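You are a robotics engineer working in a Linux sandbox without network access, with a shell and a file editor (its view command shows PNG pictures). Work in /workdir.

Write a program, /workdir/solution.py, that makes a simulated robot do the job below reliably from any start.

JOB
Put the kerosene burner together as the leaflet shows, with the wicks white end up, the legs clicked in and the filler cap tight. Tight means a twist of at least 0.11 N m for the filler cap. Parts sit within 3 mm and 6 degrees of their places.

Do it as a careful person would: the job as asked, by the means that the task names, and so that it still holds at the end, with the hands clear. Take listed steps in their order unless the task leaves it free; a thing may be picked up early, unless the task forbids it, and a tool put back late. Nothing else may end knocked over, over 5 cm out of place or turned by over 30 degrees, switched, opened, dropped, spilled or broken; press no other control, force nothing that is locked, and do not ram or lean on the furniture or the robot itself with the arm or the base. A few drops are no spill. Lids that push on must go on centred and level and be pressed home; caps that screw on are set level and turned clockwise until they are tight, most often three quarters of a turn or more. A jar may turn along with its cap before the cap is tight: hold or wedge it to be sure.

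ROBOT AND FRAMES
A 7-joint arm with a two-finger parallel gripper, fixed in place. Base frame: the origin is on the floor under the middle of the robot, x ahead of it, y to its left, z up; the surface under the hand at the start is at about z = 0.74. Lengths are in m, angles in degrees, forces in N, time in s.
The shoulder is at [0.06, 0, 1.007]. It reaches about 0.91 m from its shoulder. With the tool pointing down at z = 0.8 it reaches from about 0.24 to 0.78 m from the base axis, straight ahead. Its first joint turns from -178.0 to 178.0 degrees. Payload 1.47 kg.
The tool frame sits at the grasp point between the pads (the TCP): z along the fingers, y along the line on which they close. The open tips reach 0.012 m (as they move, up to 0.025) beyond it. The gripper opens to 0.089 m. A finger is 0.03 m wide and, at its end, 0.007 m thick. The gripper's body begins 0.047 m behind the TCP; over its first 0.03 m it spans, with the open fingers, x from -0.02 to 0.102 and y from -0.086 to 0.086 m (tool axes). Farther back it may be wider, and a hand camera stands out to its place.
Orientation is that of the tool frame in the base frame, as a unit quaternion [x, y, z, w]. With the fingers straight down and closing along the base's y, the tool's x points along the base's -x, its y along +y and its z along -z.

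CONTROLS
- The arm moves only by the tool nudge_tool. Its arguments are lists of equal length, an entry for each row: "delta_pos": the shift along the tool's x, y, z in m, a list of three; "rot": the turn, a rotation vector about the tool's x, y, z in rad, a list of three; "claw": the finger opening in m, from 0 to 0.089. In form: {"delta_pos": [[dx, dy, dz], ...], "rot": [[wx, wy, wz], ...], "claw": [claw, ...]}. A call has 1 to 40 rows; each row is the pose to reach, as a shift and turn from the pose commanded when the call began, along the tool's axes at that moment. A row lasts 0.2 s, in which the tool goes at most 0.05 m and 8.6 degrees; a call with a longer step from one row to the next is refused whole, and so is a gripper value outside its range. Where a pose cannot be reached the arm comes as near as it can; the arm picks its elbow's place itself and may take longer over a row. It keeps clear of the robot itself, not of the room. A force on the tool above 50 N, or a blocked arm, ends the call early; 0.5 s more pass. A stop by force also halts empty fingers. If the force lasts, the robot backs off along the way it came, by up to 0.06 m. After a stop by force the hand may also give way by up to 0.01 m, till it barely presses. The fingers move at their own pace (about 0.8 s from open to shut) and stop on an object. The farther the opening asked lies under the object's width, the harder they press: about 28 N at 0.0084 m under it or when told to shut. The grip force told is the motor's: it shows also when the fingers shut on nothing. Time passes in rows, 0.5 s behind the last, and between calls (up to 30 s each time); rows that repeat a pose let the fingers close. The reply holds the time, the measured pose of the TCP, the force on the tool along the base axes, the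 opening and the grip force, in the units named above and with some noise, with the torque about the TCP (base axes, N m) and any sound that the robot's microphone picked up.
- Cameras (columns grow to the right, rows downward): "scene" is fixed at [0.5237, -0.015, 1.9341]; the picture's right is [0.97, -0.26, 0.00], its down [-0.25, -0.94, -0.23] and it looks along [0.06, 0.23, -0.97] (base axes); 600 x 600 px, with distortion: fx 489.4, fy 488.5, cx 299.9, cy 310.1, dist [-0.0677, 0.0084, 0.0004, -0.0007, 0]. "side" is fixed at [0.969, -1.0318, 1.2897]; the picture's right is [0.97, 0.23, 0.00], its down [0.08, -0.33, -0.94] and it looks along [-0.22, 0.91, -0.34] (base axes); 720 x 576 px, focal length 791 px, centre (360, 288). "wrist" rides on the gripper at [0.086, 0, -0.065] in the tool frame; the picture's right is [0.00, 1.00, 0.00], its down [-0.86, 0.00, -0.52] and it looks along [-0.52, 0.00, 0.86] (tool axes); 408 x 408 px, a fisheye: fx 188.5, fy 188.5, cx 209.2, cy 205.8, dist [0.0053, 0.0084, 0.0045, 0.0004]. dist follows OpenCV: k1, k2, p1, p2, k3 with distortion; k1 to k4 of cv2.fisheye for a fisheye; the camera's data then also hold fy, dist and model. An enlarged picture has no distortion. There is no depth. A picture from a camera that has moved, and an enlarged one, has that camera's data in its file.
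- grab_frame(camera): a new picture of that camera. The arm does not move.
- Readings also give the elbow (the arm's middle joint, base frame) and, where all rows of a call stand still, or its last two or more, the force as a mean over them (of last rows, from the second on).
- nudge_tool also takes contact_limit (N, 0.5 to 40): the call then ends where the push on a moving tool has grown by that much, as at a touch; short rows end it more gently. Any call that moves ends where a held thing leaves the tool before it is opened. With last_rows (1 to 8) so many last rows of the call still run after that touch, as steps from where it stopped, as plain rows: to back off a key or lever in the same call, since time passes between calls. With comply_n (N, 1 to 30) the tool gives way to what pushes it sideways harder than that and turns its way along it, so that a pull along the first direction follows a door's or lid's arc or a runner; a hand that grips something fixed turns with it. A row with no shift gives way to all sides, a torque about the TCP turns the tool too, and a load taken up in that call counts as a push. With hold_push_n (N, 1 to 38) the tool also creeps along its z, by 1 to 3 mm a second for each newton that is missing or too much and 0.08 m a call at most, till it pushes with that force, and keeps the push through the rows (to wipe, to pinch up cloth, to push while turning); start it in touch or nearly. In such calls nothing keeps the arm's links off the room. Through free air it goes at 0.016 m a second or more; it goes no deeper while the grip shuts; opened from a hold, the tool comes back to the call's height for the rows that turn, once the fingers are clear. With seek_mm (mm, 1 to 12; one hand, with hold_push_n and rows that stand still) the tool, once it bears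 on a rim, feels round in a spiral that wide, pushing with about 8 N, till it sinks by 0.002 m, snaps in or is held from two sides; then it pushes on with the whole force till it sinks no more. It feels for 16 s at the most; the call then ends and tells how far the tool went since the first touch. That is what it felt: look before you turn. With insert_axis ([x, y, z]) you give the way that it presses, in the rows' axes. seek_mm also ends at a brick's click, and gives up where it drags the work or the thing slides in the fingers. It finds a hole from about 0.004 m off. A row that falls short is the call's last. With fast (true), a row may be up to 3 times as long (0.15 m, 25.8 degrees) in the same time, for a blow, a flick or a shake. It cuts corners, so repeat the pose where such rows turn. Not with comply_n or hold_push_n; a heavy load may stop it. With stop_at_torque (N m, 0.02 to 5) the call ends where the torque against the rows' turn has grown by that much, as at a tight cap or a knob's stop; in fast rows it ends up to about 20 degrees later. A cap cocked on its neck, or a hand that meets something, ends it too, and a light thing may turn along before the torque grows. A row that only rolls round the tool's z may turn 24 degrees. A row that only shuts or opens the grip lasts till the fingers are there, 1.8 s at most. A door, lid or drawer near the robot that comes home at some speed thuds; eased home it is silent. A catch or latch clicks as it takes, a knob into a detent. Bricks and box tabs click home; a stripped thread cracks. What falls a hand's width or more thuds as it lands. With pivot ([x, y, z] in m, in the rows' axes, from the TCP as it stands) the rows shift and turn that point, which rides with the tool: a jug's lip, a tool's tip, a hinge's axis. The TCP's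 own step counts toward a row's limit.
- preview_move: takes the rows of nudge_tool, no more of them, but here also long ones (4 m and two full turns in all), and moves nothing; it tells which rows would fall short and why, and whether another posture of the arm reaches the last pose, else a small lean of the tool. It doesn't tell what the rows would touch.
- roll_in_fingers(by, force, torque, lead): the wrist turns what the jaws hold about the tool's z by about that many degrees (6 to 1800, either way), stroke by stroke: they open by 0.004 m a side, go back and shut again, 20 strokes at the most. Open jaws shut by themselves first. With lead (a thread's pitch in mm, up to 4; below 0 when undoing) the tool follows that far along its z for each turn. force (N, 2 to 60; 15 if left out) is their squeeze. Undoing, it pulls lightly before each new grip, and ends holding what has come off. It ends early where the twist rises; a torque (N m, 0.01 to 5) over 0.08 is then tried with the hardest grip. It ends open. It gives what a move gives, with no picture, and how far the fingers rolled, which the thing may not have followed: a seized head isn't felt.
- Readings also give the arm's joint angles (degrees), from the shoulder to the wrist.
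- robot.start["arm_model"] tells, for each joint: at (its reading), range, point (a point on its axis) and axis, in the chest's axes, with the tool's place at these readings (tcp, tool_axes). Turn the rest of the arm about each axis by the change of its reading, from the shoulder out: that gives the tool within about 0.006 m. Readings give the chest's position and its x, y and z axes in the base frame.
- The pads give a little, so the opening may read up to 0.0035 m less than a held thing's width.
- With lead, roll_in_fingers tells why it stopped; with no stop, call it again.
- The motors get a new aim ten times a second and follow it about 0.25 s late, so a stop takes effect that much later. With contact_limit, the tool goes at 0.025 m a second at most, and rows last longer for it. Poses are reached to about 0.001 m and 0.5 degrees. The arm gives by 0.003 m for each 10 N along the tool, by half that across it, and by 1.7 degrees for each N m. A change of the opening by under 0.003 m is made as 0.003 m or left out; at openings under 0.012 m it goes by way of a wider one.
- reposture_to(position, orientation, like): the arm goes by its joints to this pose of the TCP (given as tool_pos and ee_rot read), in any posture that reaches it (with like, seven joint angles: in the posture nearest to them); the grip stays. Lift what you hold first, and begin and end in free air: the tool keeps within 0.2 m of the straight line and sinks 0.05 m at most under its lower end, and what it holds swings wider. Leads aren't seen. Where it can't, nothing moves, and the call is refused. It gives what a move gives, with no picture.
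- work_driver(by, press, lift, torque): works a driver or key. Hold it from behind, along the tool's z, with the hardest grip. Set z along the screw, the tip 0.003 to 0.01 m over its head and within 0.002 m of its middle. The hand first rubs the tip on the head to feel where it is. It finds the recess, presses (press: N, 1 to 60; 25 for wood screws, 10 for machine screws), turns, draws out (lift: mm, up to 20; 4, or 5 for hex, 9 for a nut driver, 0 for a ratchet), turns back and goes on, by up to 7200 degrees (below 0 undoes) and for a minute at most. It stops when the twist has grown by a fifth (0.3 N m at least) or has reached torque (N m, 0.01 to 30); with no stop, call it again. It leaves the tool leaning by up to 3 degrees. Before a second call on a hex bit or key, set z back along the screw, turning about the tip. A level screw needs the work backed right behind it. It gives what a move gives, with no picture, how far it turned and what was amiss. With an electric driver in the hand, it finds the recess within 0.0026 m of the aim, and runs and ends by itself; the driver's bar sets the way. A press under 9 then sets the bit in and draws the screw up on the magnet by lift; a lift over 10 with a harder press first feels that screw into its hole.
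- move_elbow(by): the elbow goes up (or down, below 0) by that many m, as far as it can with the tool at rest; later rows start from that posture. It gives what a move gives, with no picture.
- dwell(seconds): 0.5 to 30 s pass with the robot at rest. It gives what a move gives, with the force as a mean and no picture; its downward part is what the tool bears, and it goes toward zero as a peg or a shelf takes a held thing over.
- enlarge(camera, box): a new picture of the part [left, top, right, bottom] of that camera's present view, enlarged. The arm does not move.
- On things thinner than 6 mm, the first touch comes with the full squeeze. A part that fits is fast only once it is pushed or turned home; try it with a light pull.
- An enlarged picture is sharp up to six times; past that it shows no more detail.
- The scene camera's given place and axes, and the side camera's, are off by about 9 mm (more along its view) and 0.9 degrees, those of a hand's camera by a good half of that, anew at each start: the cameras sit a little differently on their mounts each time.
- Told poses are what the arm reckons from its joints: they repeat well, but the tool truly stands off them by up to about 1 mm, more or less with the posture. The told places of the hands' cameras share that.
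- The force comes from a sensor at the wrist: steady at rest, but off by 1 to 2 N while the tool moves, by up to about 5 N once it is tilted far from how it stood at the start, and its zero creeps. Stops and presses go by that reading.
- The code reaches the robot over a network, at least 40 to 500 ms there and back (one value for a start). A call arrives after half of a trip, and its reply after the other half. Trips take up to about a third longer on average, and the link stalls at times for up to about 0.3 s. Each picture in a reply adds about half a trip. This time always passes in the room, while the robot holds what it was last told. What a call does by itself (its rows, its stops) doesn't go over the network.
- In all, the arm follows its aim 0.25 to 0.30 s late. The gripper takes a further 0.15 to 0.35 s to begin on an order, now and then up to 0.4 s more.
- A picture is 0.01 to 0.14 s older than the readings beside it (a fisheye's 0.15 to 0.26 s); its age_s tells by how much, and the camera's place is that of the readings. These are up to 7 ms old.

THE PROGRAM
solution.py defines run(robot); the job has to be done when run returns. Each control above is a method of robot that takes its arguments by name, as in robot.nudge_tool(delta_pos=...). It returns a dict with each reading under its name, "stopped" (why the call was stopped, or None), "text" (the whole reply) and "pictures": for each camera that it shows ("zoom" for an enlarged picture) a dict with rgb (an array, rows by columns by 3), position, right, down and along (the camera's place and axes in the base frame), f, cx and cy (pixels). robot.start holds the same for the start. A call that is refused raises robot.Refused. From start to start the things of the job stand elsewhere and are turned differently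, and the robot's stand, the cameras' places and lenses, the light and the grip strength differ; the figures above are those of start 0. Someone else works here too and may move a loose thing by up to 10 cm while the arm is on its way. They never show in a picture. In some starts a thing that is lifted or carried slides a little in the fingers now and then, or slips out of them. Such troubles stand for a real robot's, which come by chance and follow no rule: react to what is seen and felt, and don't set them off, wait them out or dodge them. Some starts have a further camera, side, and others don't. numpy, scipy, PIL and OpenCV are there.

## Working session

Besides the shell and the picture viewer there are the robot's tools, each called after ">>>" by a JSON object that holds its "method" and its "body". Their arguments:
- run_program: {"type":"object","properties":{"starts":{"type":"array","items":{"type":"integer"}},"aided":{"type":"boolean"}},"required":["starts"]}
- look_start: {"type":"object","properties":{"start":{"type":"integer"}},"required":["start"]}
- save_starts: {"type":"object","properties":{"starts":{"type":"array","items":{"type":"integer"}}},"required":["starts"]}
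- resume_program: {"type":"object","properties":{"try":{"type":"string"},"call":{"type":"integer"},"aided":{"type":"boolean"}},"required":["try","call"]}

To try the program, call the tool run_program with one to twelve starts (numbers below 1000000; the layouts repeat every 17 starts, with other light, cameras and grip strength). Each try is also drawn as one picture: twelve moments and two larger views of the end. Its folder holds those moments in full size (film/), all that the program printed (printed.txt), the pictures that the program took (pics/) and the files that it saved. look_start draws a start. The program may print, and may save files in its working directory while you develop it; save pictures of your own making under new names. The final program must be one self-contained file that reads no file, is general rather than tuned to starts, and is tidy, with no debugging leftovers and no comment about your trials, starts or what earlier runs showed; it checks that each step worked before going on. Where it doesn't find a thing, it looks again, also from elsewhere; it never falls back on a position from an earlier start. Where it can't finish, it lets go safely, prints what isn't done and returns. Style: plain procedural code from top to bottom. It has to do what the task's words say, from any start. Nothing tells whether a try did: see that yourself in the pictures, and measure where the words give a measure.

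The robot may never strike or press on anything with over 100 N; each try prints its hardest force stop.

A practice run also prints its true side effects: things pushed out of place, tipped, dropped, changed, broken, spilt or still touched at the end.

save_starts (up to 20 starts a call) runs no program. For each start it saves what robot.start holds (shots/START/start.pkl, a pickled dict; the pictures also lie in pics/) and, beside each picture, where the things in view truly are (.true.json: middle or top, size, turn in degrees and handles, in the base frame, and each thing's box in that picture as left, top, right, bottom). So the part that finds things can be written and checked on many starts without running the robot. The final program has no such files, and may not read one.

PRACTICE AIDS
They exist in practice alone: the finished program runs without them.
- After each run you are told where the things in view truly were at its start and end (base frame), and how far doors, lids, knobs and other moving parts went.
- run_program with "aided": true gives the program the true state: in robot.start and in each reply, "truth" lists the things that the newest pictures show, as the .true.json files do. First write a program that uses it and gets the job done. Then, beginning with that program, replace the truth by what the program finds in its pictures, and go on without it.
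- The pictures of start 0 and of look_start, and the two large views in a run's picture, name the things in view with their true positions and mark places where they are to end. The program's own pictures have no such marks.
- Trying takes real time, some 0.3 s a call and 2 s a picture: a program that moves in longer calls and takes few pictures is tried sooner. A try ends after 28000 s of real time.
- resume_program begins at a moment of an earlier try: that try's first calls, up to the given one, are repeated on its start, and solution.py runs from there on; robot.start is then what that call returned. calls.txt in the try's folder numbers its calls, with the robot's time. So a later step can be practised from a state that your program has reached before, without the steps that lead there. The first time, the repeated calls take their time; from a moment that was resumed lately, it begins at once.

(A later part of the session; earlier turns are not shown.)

```bash
cd /workdir && cat src/a_head.py src/b_shapes.py
```

```text
"""Puts the kerosene burner together in the leaflet's order.

The scene camera gives the rough places. The hand camera, calibrated on the tank,
measures each part on the table, in the fingers and on its seat by fitting the
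part's outline to the picture. Lengths are in m, angles in rad, poses are 4 x 4.
"""
import pickle, os  #DBG
from functools import lru_cache
from types import SimpleNamespace as Bag

import cv2
import numpy as np
from scipy.optimize import least_squares
from scipy.spatial.transform import Rotation

DEG = np.pi / 180
UP = np.array([0.0, 0.0, 1.0])
SHOULDER = np.array([0.06, 0.0, 1.007])
TABLE_HEIGHT = 0.74

S = Bag()  # the robot and all that is known of the room; filled by run()


class Mishap(Exception):
    """A step did not go as meant and has to be begun again."""


# ---------------------------------------------------------------- geometry

def turn(vector):
    return Rotation.from_rotvec(vector).as_matrix()


def turn_vector(axes):
    return Rotation.from_matrix(axes).as_rotvec()


def pose(position=(0, 0, 0), axes=np.eye(3)):
    matrix = np.eye(4)
    matrix[:3, :3], matrix[:3, 3] = axes, position
    return matrix


def upright(x, y, z, yaw=0.0):
    return pose((x, y, z), turn(yaw * UP))


def raised(frame, by):
    return pose(frame[:3, 3] + by * UP, frame[:3, :3])


def carry_points(frame, points):
    return np.asarray(points) @ frame[:3, :3].T + frame[:3, 3]


def inverse(frame):
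    return np.linalg.inv(frame)


def wrap(angle):
    return (angle + np.pi) % (2 * np.pi) - np.pi


def polar(radius, angle):
    return radius * np.cos(angle), radius * np.sin(angle)


def bearing(point):
    return np.arctan2(point[1] - SHOULDER[1], point[0] - SHOULDER[0])


def yaw_of(frame):
    return np.arctan2(frame[1, 0], frame[0, 0])


def tilt_of(frame):
    return np.arccos(np.clip(frame[2, 2], -1, 1))


def apart(first, second):
    """Distance between two poses, seen from above."""
    return np.linalg.norm(first[:2, 3] - second[:2, 3])


def slid(old, new):
    """The old pose, shifted and turned on the table as far as the new one is."""
    spin = turn_vector(new[:3, :3] @ old[:3, :3].T)[2]
    return pose((*new[:2, 3], old[2, 3]), turn(spin * UP) @ old[:3, :3])


def circle(radius, count, x=0.0, y=0.0, z=0.0):
    dx, dy = polar(radius, (np.arange(count) + 0.5) * 2 * np.pi / count)
    return np.column_stack([x + dx, y + dy, np.full(count, z)])


# ---------------------------------------------------------------- the things
# Each shape has its origin in the middle of its foot.
#   drums:  solid bodies (x, y, inner radius, outer radius, low, high)
#   rims:   circular edges (x, y, z, radius, half width of a thin wall or 0)
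#   flanks: outlines of cylinders (x, y, radius, low, high)
#   bars:   straight edges (from, to)
#   marks:  what to expect in a picture (feature, points, weight); enough: the score that counts as seen
#   skin:   the colours of its surface (feature, points)
#   foot:   how high it stands over the table in its holder

HOLES = [polar(0.0345, 60 * k * DEG) for k in range(6)]
SOCKETS = [polar(0.097, (90 + 120 * k) * DEG) for k in range(3)]
NECK = polar(0.095, -73 * DEG)
FINS = [(30 + 120 * k) * DEG for k in range(3)]
HOLDER_TOP = 0.019


def shape(drums, marks, enough, rims=(), flanks=(), bars=(), skin=(), foot=0.0, yaws=(0.0,), grid=0.002):
    drums = np.array(drums, float)
    return Bag(drums=drums, rims=rims, flanks=flanks, bars=bars, marks=marks, enough=enough, skin=skin,
               foot=foot, yaws=yaws, grid=grid, height=drums[:, 5].max(),
               radius=(np.hypot(drums[:, 0], drums[:, 1]) + drums[:, 3]).max())


def spots(places, z):
    return np.array([(x, y, z) for x, y in places])


def axis_points(low, high, count):
    return np.linspace(low * UP, high * UP, count)


def sleeve(radius, low, high):
    return np.concatenate([circle(radius, 12, z=z) for z in np.linspace(low, high, 8)])


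def tube_shape(inner, outer, height):
    middle, count = (inner + outer) / 2, int(outer * 1200)
    return shape(
        drums=[(0, 0, inner, outer, 0, height)],
        rims=[(0, 0, height, middle, (outer - inner) / 2), (0, 0, 0, inner, 0), (0, 0, 0, outer, 0)],
        flanks=[(0, 0, outer, 0.004, height - 0.004)],
        marks=[('ridge', circle(middle, count, z=height), 1.0),
               ('ridge', circle(middle - 0.007, count // 2, z=height), -0.5),
               ('dark', circle(middle, count // 2, z=height / 2), 0.6),
               ('dark', circle(middle + 0.022, count // 2, z=height / 2), -0.4)],
        enough=0.5, grid=0.0015)


def tank_shape():
    steps = [(0.0191, 0.097), (0.0427, 0.090), (0.0544, 0.084), (0.064, 0.078), (0.1112, 0.058)]
    rod = [polar(r, 240 * DEG) for r in (0.075, 0.09, 0.105)]
    return shape(
        drums=[(0, 0, 0, r, 0, z) for r, z in steps + [(0.1205, 0.046)]]
        + [(x, y, 0, 0.0105, 0.058, 0.075) for x, y in SOCKETS]
        + [(*NECK, 0, 0.0111, 0.058, 0.078), (*polar(0.123, 240 * DEG), 0, 0.012, 0.058, 0.082)],
        rims=[(0, 0, z, r, 0) for r, z in steps[:4]] + [(0, 0, 0.046, 0.1207, 0)]
        + [(x, y, 0.090, 0.008, 0) for x, y in HOLES]
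        + [(x, y, 0.075, r, 0) for x, y in SOCKETS for r in (0.0105, 0.0071)]
        + [(*NECK, 0.078, r, 0) for r in (0.0111, 0.0083)],
        marks=[('blue', circle(0.114, 24, z=0.055), 1.0), ('blue', circle(0.082, 12, z=0.058), 0.5),
               ('blue', circle(0.058, 18, z=0.08), -1.0), ('blue', circle(0.128, 24, z=0.046), -0.5),
               ('fitting', circle(0.0097, 8, *NECK, z=0.078), 0.5), ('blue', spots(rod, 0.07), -0.1),
               ('pit', spots(HOLES, 0.088), 0.2), ('pit', spots(SOCKETS, 0.074), 0.2)],
        enough=1.0, yaws=np.arange(0, 360, 3) * DEG)


def ring_shape():
    bars = []
    for angle in FINS:
        along, across = np.array([*polar(1, angle), 0]), np.array([*polar(0.003, angle + 90 * DEG), 0])
        bars += [(0.046 * along + side + 0.032 * UP, 0.104 * along + side + 0.032 * UP)
                 for side in (across, -across)]
    tips = [polar(r, angle) for angle in FINS for r in (0.048, 0.056, 0.064)]
    return shape(
        drums=[(0, 0, 0.0736, 0.1117, 0.006, 0.012)]
        + [(*polar(r, angle), 0, 0.0035, 0.012, 0.032) for angle in FINS for r in np.arange(0.045, 0.106, 0.01)],
        rims=[(0, 0, 0.012, 0.1117, 0), (0, 0, 0.012, 0.0736, 0)] + [(x, y, 0.012, 0.0045, 0) for x, y in SOCKETS],
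        bars=bars,
        marks=[('grey', circle(0.107, 18, z=0.012), 0.5), ('grey', circle(0.078, 18, z=0.012), 0.5),
               ('wood', circle(0.118, 18, z=0.01), 0.4), ('wood', circle(0.067, 18, z=0.01), 0.4),
               ('grey', spots(tips, 0.028), 0.3)],
        enough=1.45, yaws=np.arange(0, 120, 3) * DEG)


SHAPES = {
    'tank': tank_shape(),
    'cap': shape(
        drums=[(0, 0, 0, 0.015, 0, 0.016)],
        rims=[(0, 0, 0.0155, 0.0146, 0), (0, 0, 0, 0.015, 0)], flanks=[(0, 0, 0.015, 0.002, 0.014)],
        marks=[('red', circle(0.011, 12, z=0.016), 1.0), ('red', circle(0.021, 12, z=0.012), -0.7)], enough=0.5),
    'wick': shape(
        drums=[(0, 0, 0, 0.0059, 0, 0.046), (0, 0, 0, 0.005, 0.046, 0.055)],
        rims=[(0, 0, 0.055, 0.004, 0), (0, 0, 0.046, 0.0054, 0), (0, 0, 0.001, 0.0057, 0)],
        flanks=[(0, 0, 0.0059, 0.003, 0.045), (0, 0, 0.0052, 0.048, 0.052)],
        marks=[('white', circle(0.002, 4, z=0.053), 1.0), ('white', circle(0.013, 8, z=0.051), -1.0),
               ('brass', axis_points(0.02, 0.04, 3), 0.5), ('cool', circle(0.014, 8, z=0.016), -0.5)],
        skin=[('brass', sleeve(0.0059, 0.003, 0.043)), ('pale', sleeve(0.005, 0.049, 0.055))],
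        enough=0.6, foot=0.004, grid=0.0015),
    'inner': tube_shape(0.0227, 0.0239, 0.070),
    'outer': tube_shape(0.0451, 0.0464, 0.076),
    'spreader': shape(
        drums=[(0, 0, 0, 0.031, 0.006, 0.0085), (0, 0, 0, 0.007, 0.0085, 0.023)],
        rims=[(0, 0, 0.0085, 0.031, 0), (0, 0, 0.0222, 0.0066, 0)], flanks=[(0, 0, 0.007, 0.012, 0.021)],
        marks=[('yellow', circle(0.027, 16, z=0.009), 0.7), ('yellow', circle(0.015, 8, z=0.01), 0.3),
               ('yellow', circle(0.036, 16, z=0.008), -0.7)], enough=0.55),
    'jacket': tube_shape(0.0576, 0.0589, 0.096),
    'leg': shape(
        drums=[(0, 0, 0, 0.005, 0, 0.0133), (0, 0, 0, 0.0075, 0.0133, 0.1233), (0, 0, 0, 0.0039, 0.1233, 0.13),
               (0, 0, 0, 0.002, 0.13, 0.135)],
        rims=[(0, 0, 0.1233, 0.0075, 0), (0, 0, 0.1233, 0.0039, 0), (0, 0, 0.0133, 0.0075, 0)],
        flanks=[(0, 0, 0.0075, 0.016, 0.121), (0, 0, 0.005, 0.003, 0.012), (0, 0, 0.0039, 0.125, 0.129)],
        marks=[('cool', axis_points(0.016, 0.11, 8), 1.0), ('blue', circle(0.0058, 6, z=0.1233), 0.6),
               ('blue', circle(0.013, 8, z=0.1233), -0.6), ('cool', circle(0.014, 8, z=0.014), -1.0)],
        skin=[('pale', sleeve(0.0075, 0.016, 0.12)), ('steel', sleeve(0.005, 0.002, 0.01)),
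              ('dull', sleeve(0.003, 0.125, 0.131))],
        enough=0.65, foot=0.006, grid=0.0015),
    'ring': ring_shape(),
}


def lying_shape(kind, colour, ends=()):
    """How a fallen part looks. The origin is on the table under its middle, and x points to its top end."""
    half, radius = SHAPES[kind].height / 2, SHAPES[kind].radius
    wide, long, rows = 1.12 * radius + 0.005, half + 0.005, np.linspace(-0.85 * half, 0.85 * half, 5)
    body = [(x, y * radius, z * radius) for x in rows for y, z in ((-0.7, 1.2), (0, 1.9), (0.7, 1.2))]
    beside = [(x, y, radius) for x in rows for y in (-wide, wide)]
    beyond = [(x, y * radius, z * radius) for x in (-long, long) for y in (-0.4, 0.4) for z in (0, 1.9)]
    marks = [(colour, body, 1.0), (colour, beside, -0.7), (colour, beyond, -0.5), ('wood', beside + beyond, 0.4)]
    marks += [('white', [(x, 0, radius)], 0.2) for x in ends]
    return Bag(marks=[(name, np.array(points), weight) for name, points, weight in marks],
               yaws=np.arange(0, 360 if ends else 180, 6) * DEG, foot=0.0, grid=0.003, radius=max(radius, 0.008))


LYING = {'wick': lying_shape('wick', 'yellow', [0.023]), 'leg': lying_shape('leg', 'blue', [-0.061]),
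         **{kind: lying_shape(kind, 'grey') for kind in ('inner', 'outer', 'jacket')}}

# The leaflet's board: origin in the middle of its lower edge, x along it, leaning towards +y.
BOARD_HALF, BOARD_BACK, BOARD_TOP = 0.21, 0.14, 0.265
BOARD = Bag(
    marks=[('grey', np.linspace((-0.2, 0.005, 0.01), (0.2, 0.005, 0.01), 12), 1.0),
           ('wood', np.linspace((-0.2, -0.012, 0), (0.2, -0.012, 0), 12), 1.0),
           ('white', np.linspace((-0.2, 0.01, 0.02), (-0.2, 0.12, 0.23), 6), 0.5),
           ('white', np.linspace((0.2, 0.01, 0.02), (0.2, 0.12, 0.23), 6), 0.5),
           ('wood', spots([(-0.225, 0), (0.225, 0)], 0), 0.4),
           ('print', np.array([(x, 0.53 * z, z) for x in np.linspace(-0.16, 0.16, 5) for z in (0.04, 0.1, 0.16)]),
            1.5)],
    yaws=np.arange(-150, -29, 2) * DEG, foot=0.0, grid=0.006, radius=0.2)

NAMES = {'tank': 'kerosene tank', 'cap': 'filler cap', 'wick': 'wick', 'inner': 'inner flame tube',
         'outer': 'outer flame tube', 'spreader': 'flame spreader', 'jacket': 'burner jacket',
         'leg': 'burner leg', 'ring': 'pot ring'}
COUNTS = {'spreader': 1, 'cap': 1, 'ring': 1, 'jacket': 1, 'outer': 1, 'inner': 1, 'leg': 3, 'wick': 6}


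def tip_depth(opening):
    """How far the finger tips stand out beyond the TCP."""
    return np.sqrt(0.055 ** 2 - (opening / 2 - 0.009) ** 2) - 0.030


def hand_boxes(opening):
    """Fingers, links and body as boxes (low corner, high corner) in the tool frame; the pads come first."""
    tip, half = tip_depth(opening), opening / 2
    boxes = []
    for wide, inner, outer, back, front in [
            (0.0155, half, half + 0.007, tip - 0.04, tip),
            (0.009, half + 0.007, half + 0.013, tip - 0.04, tip - 0.006),
            (0.015, half, half + 0.02, tip - 0.055, tip - 0.036),
            (0.015, half * 0.6, 0.053 + 0.75 * half, -0.09, tip - 0.055)]:
        boxes += [((-wide, inner, back), (wide, outer, front)), ((-wide, -outer, back), (wide, -inner, front))]
    return np.array(boxes + [((-0.025, -0.052, -0.09), (0.025, 0.052, -0.047)),
                             ((-0.052, -0.052, -0.16), (0.04, 0.052, -0.08))])
```

```bash
cd /workdir && cat src/c_vision.py
```

```text
# ---------------------------------------------------------------- pictures

TINTS = {'wood': (0, 0), 'grey': (-0.27, 0.32), 'blue': (-0.6, 0.7), 'yellow': (-0.03, -0.62), 'red': (0.52, 0.3)}


def view_of(picture, tool=None, opening=0.0):
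    """A pinhole view. With a tool pose it is the hand camera's, corrected for how that sits on its mount."""
    axes = turn(turn_vector(np.column_stack([picture['right'], picture['down'], picture['along']])))
    view = Bag(told=pose(picture['position'], axes), f=picture['f'], tool=tool, opening=opening, maps={},
               centre=np.array([picture['cx'], picture['cy']]) - 0.5,
               image=cv2.GaussianBlur(picture['rgb'].astype(np.float32), (0, 0), 0.8))
    view.frame = view.told
    if tool is not None:
        view.frame, view.tones = view.told @ S.mount, 20 * np.sqrt(view.image + 10)
    return view


def project(view, points, frame=None):
    frame = view.frame if frame is None else frame
    local = (points - frame[:3, 3]) @ frame[:3, :3]
    depth = np.maximum(local[:, 2], 0.01)
    return local[:, :2] / depth[:, None] * view.f + view.centre, depth


def tints(image):
    """Red over green, blue over green and lightness, all as logarithms."""
    log = np.log(image + 4)
    return np.dstack([log[..., 0] - log[..., 1], log[..., 2] - log[..., 1], log.mean(axis=2)])


def table_tint(view):
    tint = tints(view.image[::3, ::3]).reshape(-1, 3)
    warmth = tint[:, 0] - tint[:, 1]
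    wood = tint[(warmth > 0.35) & (warmth < 0.85) & (tint[:, 0] > 0.08)]
    return np.median(wood, axis=0) if len(wood) > 50 else np.array([0.27, -0.3, 4.5])


def colour_maps(view):
    """Each pixel's shares in the colours of TINTS, and its lightness and blueness against the table's."""
    base = table_tint(view)
    if view.tool is not None and S.hand_tint is not None:
        base[:2] = S.hand_tint
    red, blue, light = cv2.split(tints(view.image) - base.astype(np.float32))
    maps = {name: np.exp(-np.minimum(((red - a) ** 2 + (blue - b) ** 2) / 0.06, 80)) for name, (a, b) in TINTS.items()}
    total = sum(maps.values())
    for share in maps.values():
        share /= total
    return dict(maps, light=light, blueness=blue)


def feature(view, name, pixels_per_mm=1.0):
    """How much each pixel looks like a colour or a small feature, from 0 to 1."""
    def lens(mm):
        return cv2.getStructuringElement(cv2.MORPH_ELLIPSE, (2 * int(mm * pixels_per_mm / 2 + 1) + 1,) * 2)

    def pits():
        return np.clip(cv2.morphologyEx(maps['light'], cv2.MORPH_BLACKHAT, lens(16)) / 0.5, 0, 1)

    maps = view.maps = view.maps or colour_maps(view)
    if name in maps:
        return maps[name]
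    if name == 'print':
        return 2 * cv2.blur(pits() * (1 - maps['wood']), lens(30).shape)
    recipes = {
        'dark': lambda: np.minimum(-maps['light'] / 0.6, 1) * (1 - maps['blue']),
        'white': lambda: np.minimum(maps['light'] / 0.6 + 1, 1) * maps['grey'],
        'steel': lambda: 1.6 * feature(view, 'white'),
        'dull': lambda: 1 - feature(view, 'white'),
        'cool': lambda: maps['blueness'] / 0.5,
        'pale': lambda: maps['blueness'] / 0.2,
        'brass': lambda: -maps['blueness'] / 0.3,
        'fitting': lambda: maps['yellow'] + maps['red'] + 0.7 * maps['wood'],
        'ridge': lambda: cv2.morphologyEx(np.log(view.image[..., 2] + 10), cv2.MORPH_TOPHAT, lens(4)) / 0.2,
        'pit': pits,
    }
    return np.clip(recipes[name](), 0, 1)


def silhouette(view, points):
    mask = np.zeros(view.image.shape[:2], np.uint8)
    pixels = np.clip(project(view, points)[0], -5000, 5000)
    cv2.fillConvexPoly(mask, cv2.convexHull(pixels.astype(np.int32)), 1)
    return mask


def scan(view, model, middle, span, count=1, free=None, yaws=None):
    """The best (score, pose) pairs of a thing that stands on the table within span of middle."""
    scale = view.f / np.linalg.norm(view.frame[:3, 3] - (middle[0], middle[1], S.table + 0.05)) / 1000
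    grid, half = model.grid, int(span / model.grid)
    pad = int(max(np.hypot(p[:, 0], p[:, 1]).max() for _, p, _ in model.marks) / grid) + 2
    side, corner = 2 * half + 1, np.array(middle[:2]) - (half + pad) * grid
    lens = np.array([[view.f, 0, view.centre[0]], [0, view.f, view.centre[1]], [0, 0, 1]]) @ view.frame[:3, :3].T
    layers = {}
    for name, points, _ in model.marks:
        image = cv2.GaussianBlur(feature(view, name, scale), (0, 0), max(0.3, 400 * grid * scale))
        if free is not None:
            image = image * free
        for z in set(points[:, 2]):
            origin = np.array([*corner, S.table + model.foot + z]) - view.frame[:3, 3]
            plane = lens @ np.column_stack([(grid, 0, 0), (0, grid, 0), origin])
            layers[name, z] = cv2.warpPerspective(image, plane, (side + 2 * pad,) * 2,
                                                  flags=cv2.INTER_LINEAR | cv2.WARP_INVERSE_MAP)
    best, best_yaw = np.full((side, side), -9, np.float32), np.zeros((side, side), np.float32)
    for yaw in model.yaws if yaws is None else yaws:
        score = np.zeros((side, side), np.float32)
        for name, points, weight in model.marks:
            cells = np.rint(points @ turn(yaw * UP)[:2].T / grid).astype(int) + pad
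            score += np.float32(weight / len(points)) * sum(
                layers[name, z][j:j + side, i:i + side] for (i, j), z in zip(cells, points[:, 2]))
        best_yaw[score > best] = yaw
        best = np.maximum(best, score)
    best[np.hypot(*np.mgrid[-half:half + 1, -half:half + 1]) > half] = -9
    found = []
    for _ in range(count):
        j, i = np.unravel_index(best.argmax(), best.shape)
        x, y = corner + (np.array([i, j]) + pad) * grid
        found.append((float(best[j, i]), upright(x, y, S.table + model.foot, float(best_yaw[j, i]))))
        cv2.circle(best, (int(i), int(j)), int(min(0.02, 2.5 * model.radius) / grid), -9, -1)
    return found


def hull_points(kind, frame):
    return carry_points(frame, np.concatenate([circle(outer + 0.004, 16, x, y, z)
                                               for x, y, _, outer, low, high in SHAPES[kind].drums
                                               for z in (low, high)]))


def board_points(frame):
    return carry_points(frame, [(side * (BOARD_HALF + 0.015), y, z) for side in (-1, 1) for y, z in
                                ((-0.008, 0), (BOARD_BACK + 0.02, 0), (BOARD_BACK, BOARD_TOP + 0.02))])


def stitch(tiles):
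    """One picture out of enlarged parts of the same camera's view."""
    f = min(tile['f'] for tile in tiles)
    corners = np.array([(np.array(edge) - (tile['cx'], tile['cy'])) * f / tile['f']
                        for tile in tiles for edge in ((0, 0), tile['rgb'].shape[1::-1])])
    centre, size = -corners.min(axis=0), np.ptp(corners, axis=0).astype(int)
    whole = np.zeros((size[1], size[0], 3), np.uint8)
    for tile in tiles:
        k = f / tile['f']
        shift = centre - 0.5 - k * (np.array([tile['cx'], tile['cy']]) - 0.5)
        cv2.warpAffine(tile['rgb'], np.array([[k, 0, shift[0]], [0, k, shift[1]]]), whole.shape[1::-1], whole,
                       cv2.INTER_CUBIC, cv2.BORDER_TRANSPARENT)
    return dict(tiles[0], rgb=whole, f=f, cx=centre[0], cy=centre[1])


def coarse(model, grid):
    return Bag(**dict(vars(model), grid=grid))


def cluster(found, count):
    """The best count of the (score, pose) pairs that stand together in one holder."""
    groups = [[pair for pair in found if apart(pair[1], frame) < 0.11][:count] for _, frame in found]
    return max(groups, key=lambda group: sum(score for score, _ in group), default=[])


def read_overview(view, middle, counts, yaws):
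    """The tank, the leaflet and the loose parts, as (kind, pose) pairs, that a view of the whole table shows."""
    tank = scan(view, coarse(SHAPES['tank'], 0.006), middle, 0.6, yaws=[0])[0][1]
    score, tank = scan(view, SHAPES['tank'], tank[:2, 3], 0.02, yaws=yaws)[0]
    if score < SHAPES['tank'].enough:
        return None, None, []
    free = 1 - np.max([silhouette(view, hull_points(kind, tank @ seat))
                       for kind, seat in [('tank', pose()), *S.fitted]], axis=0)
    board = scan(view, BOARD, tank[:2, 3], 0.6, 1, free, BOARD.yaws + bearing(tank[:2, 3]))[0][1]
    free &= 1 - silhouette(view, board_points(board))
    things = []
    for kind, count in counts.items():
        found = scan(view, SHAPES[kind], tank[:2, 3], 0.68, 2 * count, free) if count else []
        for score, frame in cluster(found, count):
            if score > 0.6 * SHAPES[kind].enough:
                things.append((kind, frame))
                free &= 1 - silhouette(view, hull_points(kind, frame))
    return tank, board, things


# ---------------------------------------------------------------- outlines

def outline(kind, frame, view):
    """Points on a thing's edges, their directions and wall half widths, in the thing's own frame."""
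    model, eye = SHAPES[kind], (inverse(frame) @ view.frame)[:3, 3]
    points, directions, walls = [], [], []

    def add(where, along, wall=0.0):
        points.append(where)
        directions.append(np.broadcast_to(along, where.shape))
        walls.append(np.full(len(where), wall))

    for x, y, z, radius, wall in model.rims:
        count = int(np.clip(radius * 1800, 20, 90))
        add(circle(radius, count, x, y, z), np.cross(UP, circle(1, count)), wall)
    for x, y, radius, low, high in model.flanks:
        spread = np.arccos(min(1, radius / max(1e-6, np.hypot(eye[0] - x, eye[1] - y))))
        for side in (spread, -spread) if spread > 0.3 else ():
            dx, dy = polar(radius, np.arctan2(eye[1] - y, eye[0] - x) + side)
            add(axis_points(low, high, int((high - low) / 0.009) + 2) + (x + dx, y + dy, 0), UP)
    for start, end in model.bars:
        add(np.linspace(start, end, 14), (end - start) / np.linalg.norm(end - start))
    return np.concatenate(points), np.concatenate(directions), np.concatenate(walls)


def hidden(points, view, things):
    """Which points the fingers or the given (kind, pose) pairs cover in a view."""
    def slab(start, ray, low, high):
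        ray = np.where(abs(ray) < 1e-9, 1e-9, ray)
        first, second = (low - start) / ray, (high - start) / ray
        return np.minimum(first, second), np.maximum(first, second)

    covered = np.zeros(len(points), bool)
    for kind, frame in things:
        start = carry_points(inverse(frame), points)[:, None]
        ray = carry_points(inverse(frame), view.frame[:3, 3]) - start
        x, y, inner, outer, low, high = SHAPES[kind].drums.T
        dx, dy = start[..., 0] - x, start[..., 1] - y
        speed = ray[..., 0] ** 2 + ray[..., 1] ** 2 + 1e-12
        nearest = -(dx * ray[..., 0] + dy * ray[..., 1]) / speed
        miss = dx ** 2 + dy ** 2 - nearest ** 2 * speed
        body = np.sqrt(np.maximum((outer - 0.0003) ** 2 - miss, 0) / speed)
        bore = np.sqrt(np.maximum((inner + 0.0008) ** 2 - miss, 0) / speed) * (inner > 0)
        enter, leave = slab(start[..., 2], ray[..., 2], low + 0.0004, high - 0.0012)
        enter = np.maximum(np.maximum(enter, nearest - body), 0)
        leave = np.minimum(np.minimum(leave, nearest + body), 1)
        covered |= ((enter < leave) & ((enter < nearest - bore) | (leave > nearest + bore))).any(axis=1)
    if view.tool is not None:
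        start = carry_points(inverse(view.tool), points)[:, None]
        ray = carry_points(inverse(view.tool), view.frame[:3, 3]) - start
        boxes = hand_boxes(view.opening)
        enter, leave = slab(start, ray, boxes[:, 0] - 0.001, boxes[:, 1] + 0.001)
        covered |= (np.maximum(enter.max(axis=2), 0) < np.minimum(leave.min(axis=2), 1)).any(axis=1)
    return covered


def edges_in_sight(view, kind, frame, others, floor):
    """The outline points that a view should show: own place, pixel, normal, wall half width, pixels per m."""
    local, directions, walls = outline(kind, frame, view)
    points = carry_points(frame, local)
    pixels, depth = project(view, points)
    along = project(view, points + directions @ frame[:3, :3].T * 1e-4)[0] - pixels
    normal = along[:, ::-1] * (1, -1) / (np.linalg.norm(along, axis=1, keepdims=True) + 1e-12)
    keep = (pixels > 5).all(axis=1) & (pixels < np.array(view.image.shape[1::-1]) - 6).all(axis=1)
    keep &= (points[:, 2] > floor) & ~hidden(points, view, [(kind, frame), *others])
    return local[keep], pixels[keep], normal[keep], walls[keep], view.f / depth[keep]


def sample(view, where):
    where = where.astype(np.float32)
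    return cv2.remap(view.tones, where[..., 0], where[..., 1], cv2.INTER_CUBIC, borderMode=cv2.BORDER_REPLICATE)


def colour_match(view, kind, frame, others, floor):
    """How well the colours on a thing's surface agree with a view, from 0 to 1."""
    shares = []
    for name, local in SHAPES[kind].skin:
        points = carry_points(frame, local)
        points = points[(points[:, 2] > floor) & ~hidden(points, view, [(kind, frame), *others])]
        if len(points) > 2:
            pixels = project(view, points)[0].astype(np.float32)
            shares.append(cv2.remap(feature(view, name), pixels[:, :1], pixels[:, 1:], cv2.INTER_LINEAR).mean())
    return float(min(shares, default=1.0))


def lattice(*ranges):
    """Every combination of the values for each of the three shifts and three turns."""
    return np.stack(np.meshgrid(*ranges), axis=-1).reshape(-1, 6).astype(float)


def search(view, kind, frame, changes, others, basis, floor):
    """Tries small changes of a pose, along and about the axes of basis; gives the few that lie best on edges."""
    def moved(points, some):
        return points @ turn(some[:, 3:]).transpose(0, 2, 1) + some[:, None, :3]

    def merits(some):
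        pixels = project(view, carry_points(basis, moved(arms, some).reshape(-1, 3)))[0].reshape(len(some), -1, 2)
        before, after = sample(view, pixels - across), sample(view, pixels + across)
        strength = np.linalg.norm(after - before, axis=2)
        if walls.any():
            crest = sample(view, pixels[:, walls > 0])
            rise = ((crest - before[:, walls > 0]) * (crest - after[:, walls > 0])).sum(axis=2)
            strength[:, walls > 0] = np.sqrt(np.maximum(rise, 0))
        return (strength / (strength + 12)).mean(axis=1)

    local, _, normal, walls, scale = edges_in_sight(view, kind, frame, others, floor)
    if len(local) < 8:
        return []
    arms = carry_points(inverse(basis) @ frame, local)
    across = normal * np.maximum(1.2 + (walls > 0), (0.0004 + walls) * scale)[:, None]
    merit = np.concatenate([merits(changes[first:first + 100]) for first in range(0, len(changes), 100)])
    places, found = moved(arms[::len(arms) // 40 + 1], changes), []
    for _ in range(3):
        best = merit.argmax()
        found.append(basis @ pose(changes[best, :3], turn(changes[best, 3:])) @ inverse(basis) @ frame)
        merit[np.linalg.norm(places - places[best], axis=2).max(axis=1) < 0.0018] = 0
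    return found


def match_edges(view, kind, frame, others, reach, floor=0.0):
    """Seeks the picture's edge within reach (m) of each outline point that should be in sight."""
    local, pixels, normal, walls, scale = edges_in_sight(view, kind, frame, others, floor)
    if len(local) < 8:
        return None
    step = max(0.5, np.median(scale) * 0.00012)
    window = np.maximum(reach * scale, 2.0)[:, None]
    wall = np.rint(np.maximum(walls * scale, 1.4) / step).astype(int) * (walls > 0)
    half = int(window.max() / step) + wall.max() + 3
    offsets = np.arange(-half, half + 1) * step
    where = pixels[:, None] + normal[:, None] * offsets[:, None]
    aside = normal[:, None, ::-1] * (3 * step, -3 * step)
    slope = np.gradient(sum(sample(view, where + k * aside) for k in (-1, 0, 1)), axis=1) * 2 / 3
    rows, columns = np.arange(len(pixels))[:, None], np.arange(len(offsets))
    product = (slope[rows, np.maximum(columns - wall[:, None], 0)]
               * slope[rows, np.minimum(columns + wall[:, None], len(offsets) - 1)]).sum(axis=2)
    strength = np.sqrt(np.maximum(np.where(wall[:, None] > 0, -product, product), 0))
    left, middle, right = strength[:, :-2], strength[:, 1:-1], strength[:, 2:]
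    offsets = offsets[1:-1]
    merit = (np.minimum(middle, 25) * ((middle > left) & (middle >= right) & (abs(offsets) <= window))
             * np.exp(-1.2 * (offsets / window) ** 2))
    pick = (rows[:, 0], merit.argmax(axis=1))
    bend = np.minimum(left[pick] - 2 * middle[pick] + right[pick], -1e-6)
    offset = offsets[pick[1]] + step * np.clip(0.5 * (left[pick] - right[pick]) / bend, -0.5, 0.5)
    found = (merit[pick] > 0) & (middle[pick] > 3.5)
    close = found & (abs(offset) < np.maximum(0.8, 0.0004 * scale))
    return Bag(local=local[found], pixel=(pixels + normal * offset[:, None])[found], normal=normal[found],
               weight=np.minimum(middle[pick][found] / 10, 1), support=close.sum() / max(len(pixels) + 4, 30))


def edge_misfit(view, match, frame, camera=None):
    """Distances (m) between the matched edges and the outline, and how they grow as its points move."""
    camera = view.frame if camera is None else camera
    pixels, depth = project(view, carry_points(frame, match.local), camera)
    misfit = ((pixels - match.pixel) * match.normal).sum(axis=1) * depth / view.f
    lean = ((pixels - view.centre) * match.normal).sum(axis=1) / view.f
    return misfit, np.column_stack([match.normal, -lean]) @ camera[:3, :3].T


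STANDING = (0.01, 0.01, 0.0004, 0.002, 0.002, 0.2)
NEARBY = lattice(*[np.arange(-10.2, 10.3, 0.6) / 1000] * 2, 0, 0, 0, 0)


def fit(views, kind, frame, others=(), freedom=STANDING, basis=None, floor=0.0):
    """Moves a thing's pose on to its edges in the views; gives the pose and how well edges and colours agree, up to 1.

    freedom tells how far it may shift along and turn about the axes of basis (by default its own).
    """
    start, change, freedom = frame, np.zeros(6), np.array(freedom)
    basis = frame if basis is None else basis
    for window in (*np.geomspace(0.0016, 0.0008, 4), None):
        matches = [match_edges(view, kind, frame, others, window or 0.0008, floor) for view in views]
        if any(match is None or len(match.local) < 6 for match in matches):
            return frame, 0.0
        for _ in range(3 if window else 0):
            stiffness, pull = np.diag(freedom ** -2.0), change / freedom ** 2
            for view, match in zip(views, matches):
                misfit, gradient = edge_misfit(view, match, frame)
                gradient = gradient @ basis[:3, :3]
                arm = carry_points(inverse(basis) @ frame, match.local) - change[:3]
                jacobian = np.hstack([gradient, np.cross(arm, gradient)])
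                weight = match.weight / (1 + (4 * misfit / window) ** 2) / 0.0005 ** 2
                stiffness += jacobian.T @ (jacobian * weight[:, None])
                pull += jacobian.T @ (weight * misfit)
            change -= np.linalg.solve(stiffness, pull)
            frame = basis @ pose(change[:3], turn(change[3:])) @ inverse(basis) @ start
    return frame, np.mean([match.support * min(1, 2 * colour_match(view, kind, frame, others, floor))
                           for view, match in zip(views, matches)])


def locate(view, kind, frame, changes, others=(), freedom=STANDING, basis=None, floor=0.0, doubt=0.05):
    """The best fit at a pose or near it; one away from the pose has to be better by doubt."""
    basis = frame if basis is None else basis
    best = fit([view], kind, frame, others, freedom, basis, floor)
    bar = best[1] + doubt
    for start in search(view, kind, frame, changes, others, basis, floor):
        option = fit([view], kind, start, others, freedom, start @ inverse(frame) @ basis, floor)
        if option[1] > bar:
            best, bar = option, option[1]
    return best


PITCHES = np.radians([-36, -27, -18, -9, 9, 18, 27, 36])
PROPPED = (0.003, 0.003, 0.003, 1e-4, 0.06, 0.06)


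def fit_lying(views, kind, rough, others):
    """The best (pose, agreement) of a part that lies about at a scanned place, flat or propped up at one end."""
    half, radius = SHAPES[kind].height / 2, SHAPES[kind].radius
    rod = SHAPES[kind].foot > 0
    sight_line = views[0].frame[:3, 3] - rough[:3, 3] - radius * UP
    shifts = np.linspace(-0.006, 0.006, 15) if rod else np.linspace(-0.014, 0.014, 21)
    changes = lattice(shifts, shifts, 0, 0, 0, np.linspace(-1, 1, 11) * (5 if rod else 15) * DEG)
    stances = [(0, 0), (0, HOLDER_TOP)]
    stances += [(pitch, half * np.sin(abs(pitch)) - radius * (1 - np.cos(pitch))) for pitch in PITCHES]
    fits = []
    for view in views if rod else ():
        view.tones = tints(view.image) * np.float32((80, 80, 10))  # colour alone tells a rod from its shadow
    for pitch, rise in stances:
        for yaw in yaw_of(rough), yaw_of(rough) + (180 if rod else 90) * DEG:
            basis = upright(*(rough[:3, 3] + radius * UP + sight_line * rise / sight_line[2]), yaw)
            frame = basis @ pose(axes=turn((0, 90 * DEG - pitch, 0))) @ pose(-half * UP)
            found = locate(views[0], kind, frame, changes, others, STANDING, basis, doubt=0)[0]
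            basis, freedom = found @ inverse(frame) @ basis, STANDING
            if rise:
                lifts = lattice(0, 0, np.arange(-6, 6.1) / 1000, 0, np.arange(-5, 5.1) * DEG, 0)
                found, freedom = [*search(views[1], kind, found, lifts, others, basis, 0.0), found][0], PROPPED
            found, support = fit(views, kind, found, others, freedom, basis)
            fits.append((found, support - 0.08 * (rise > 0)))
    return max(fits, key=lambda pair: pair[1])


LEANING = (0.003, 0.003, 0.002, 0.06, 0.06, 1e-4)


def fit_leaning(view, kind, home, others):
    """The best (pose, agreement) of a rod that has dropped back on to its hole and leans there."""
    floor, basis = S.table + HOLDER_TOP, pose((*home[:2, 3], S.table + HOLDER_TOP))
    changes = lattice(*[(-0.002, 0, 0.002)] * 2, 0, *[np.linspace(-22, 22, 61) * DEG] * 2, 0)
    fits = [fit([view], kind, start, others, LEANING, basis, floor) for rise in (0.002, 0.007, 0.012)
            for start in search(view, kind, raised(home, rise), changes, others, basis, floor)]
    return max(fits, key=lambda pair: pair[1], default=(home, 0.0))


def calibrate(views, tanks):
    """Finds how the hand camera sits, and the tank, from its apparent pose in each of several views."""
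    def unpack(x):
        return pose(x[:3], turn(x[3:6])), upright(*x[6:])

    def residuals(x):
        mount, tank = unpack(x)
        misfits = [edge_misfit(view, match, tank, view.told @ mount)[0] * np.sqrt(match.weight)
                   for view, match in zip(views, matches) if match]
        return np.concatenate(misfits + [x[:6] * (0.03, 0.03, 0.03, 0.01, 0.01, 0.01)])

    x = np.array([0, 0, 0, 0, 0, 0, *np.median([tank[:3, 3] for tank in tanks], axis=0), yaw_of(tanks[0])])
    for window, spread in ((0.001, 0.003), (0.002, 0.0005), (0.0012, 0.0003), (0.0008, 0.0002)):
        matches = [match_edges(view, 'tank', tank, (), window) for view, tank in zip(views, tanks)]
        x = least_squares(residuals, x, loss='cauchy', f_scale=spread, x_scale=0.001, max_nfev=15).x
        mount, tank = unpack(x)
        tanks = [tank] * len(views)
        for view in views:
            view.frame = view.told @ mount
    matches = [match_edges(view, 'tank', tank, (), 0.0008) for view in views]
    return mount, tank, [match.support if match else 0.0 for match in matches]
```

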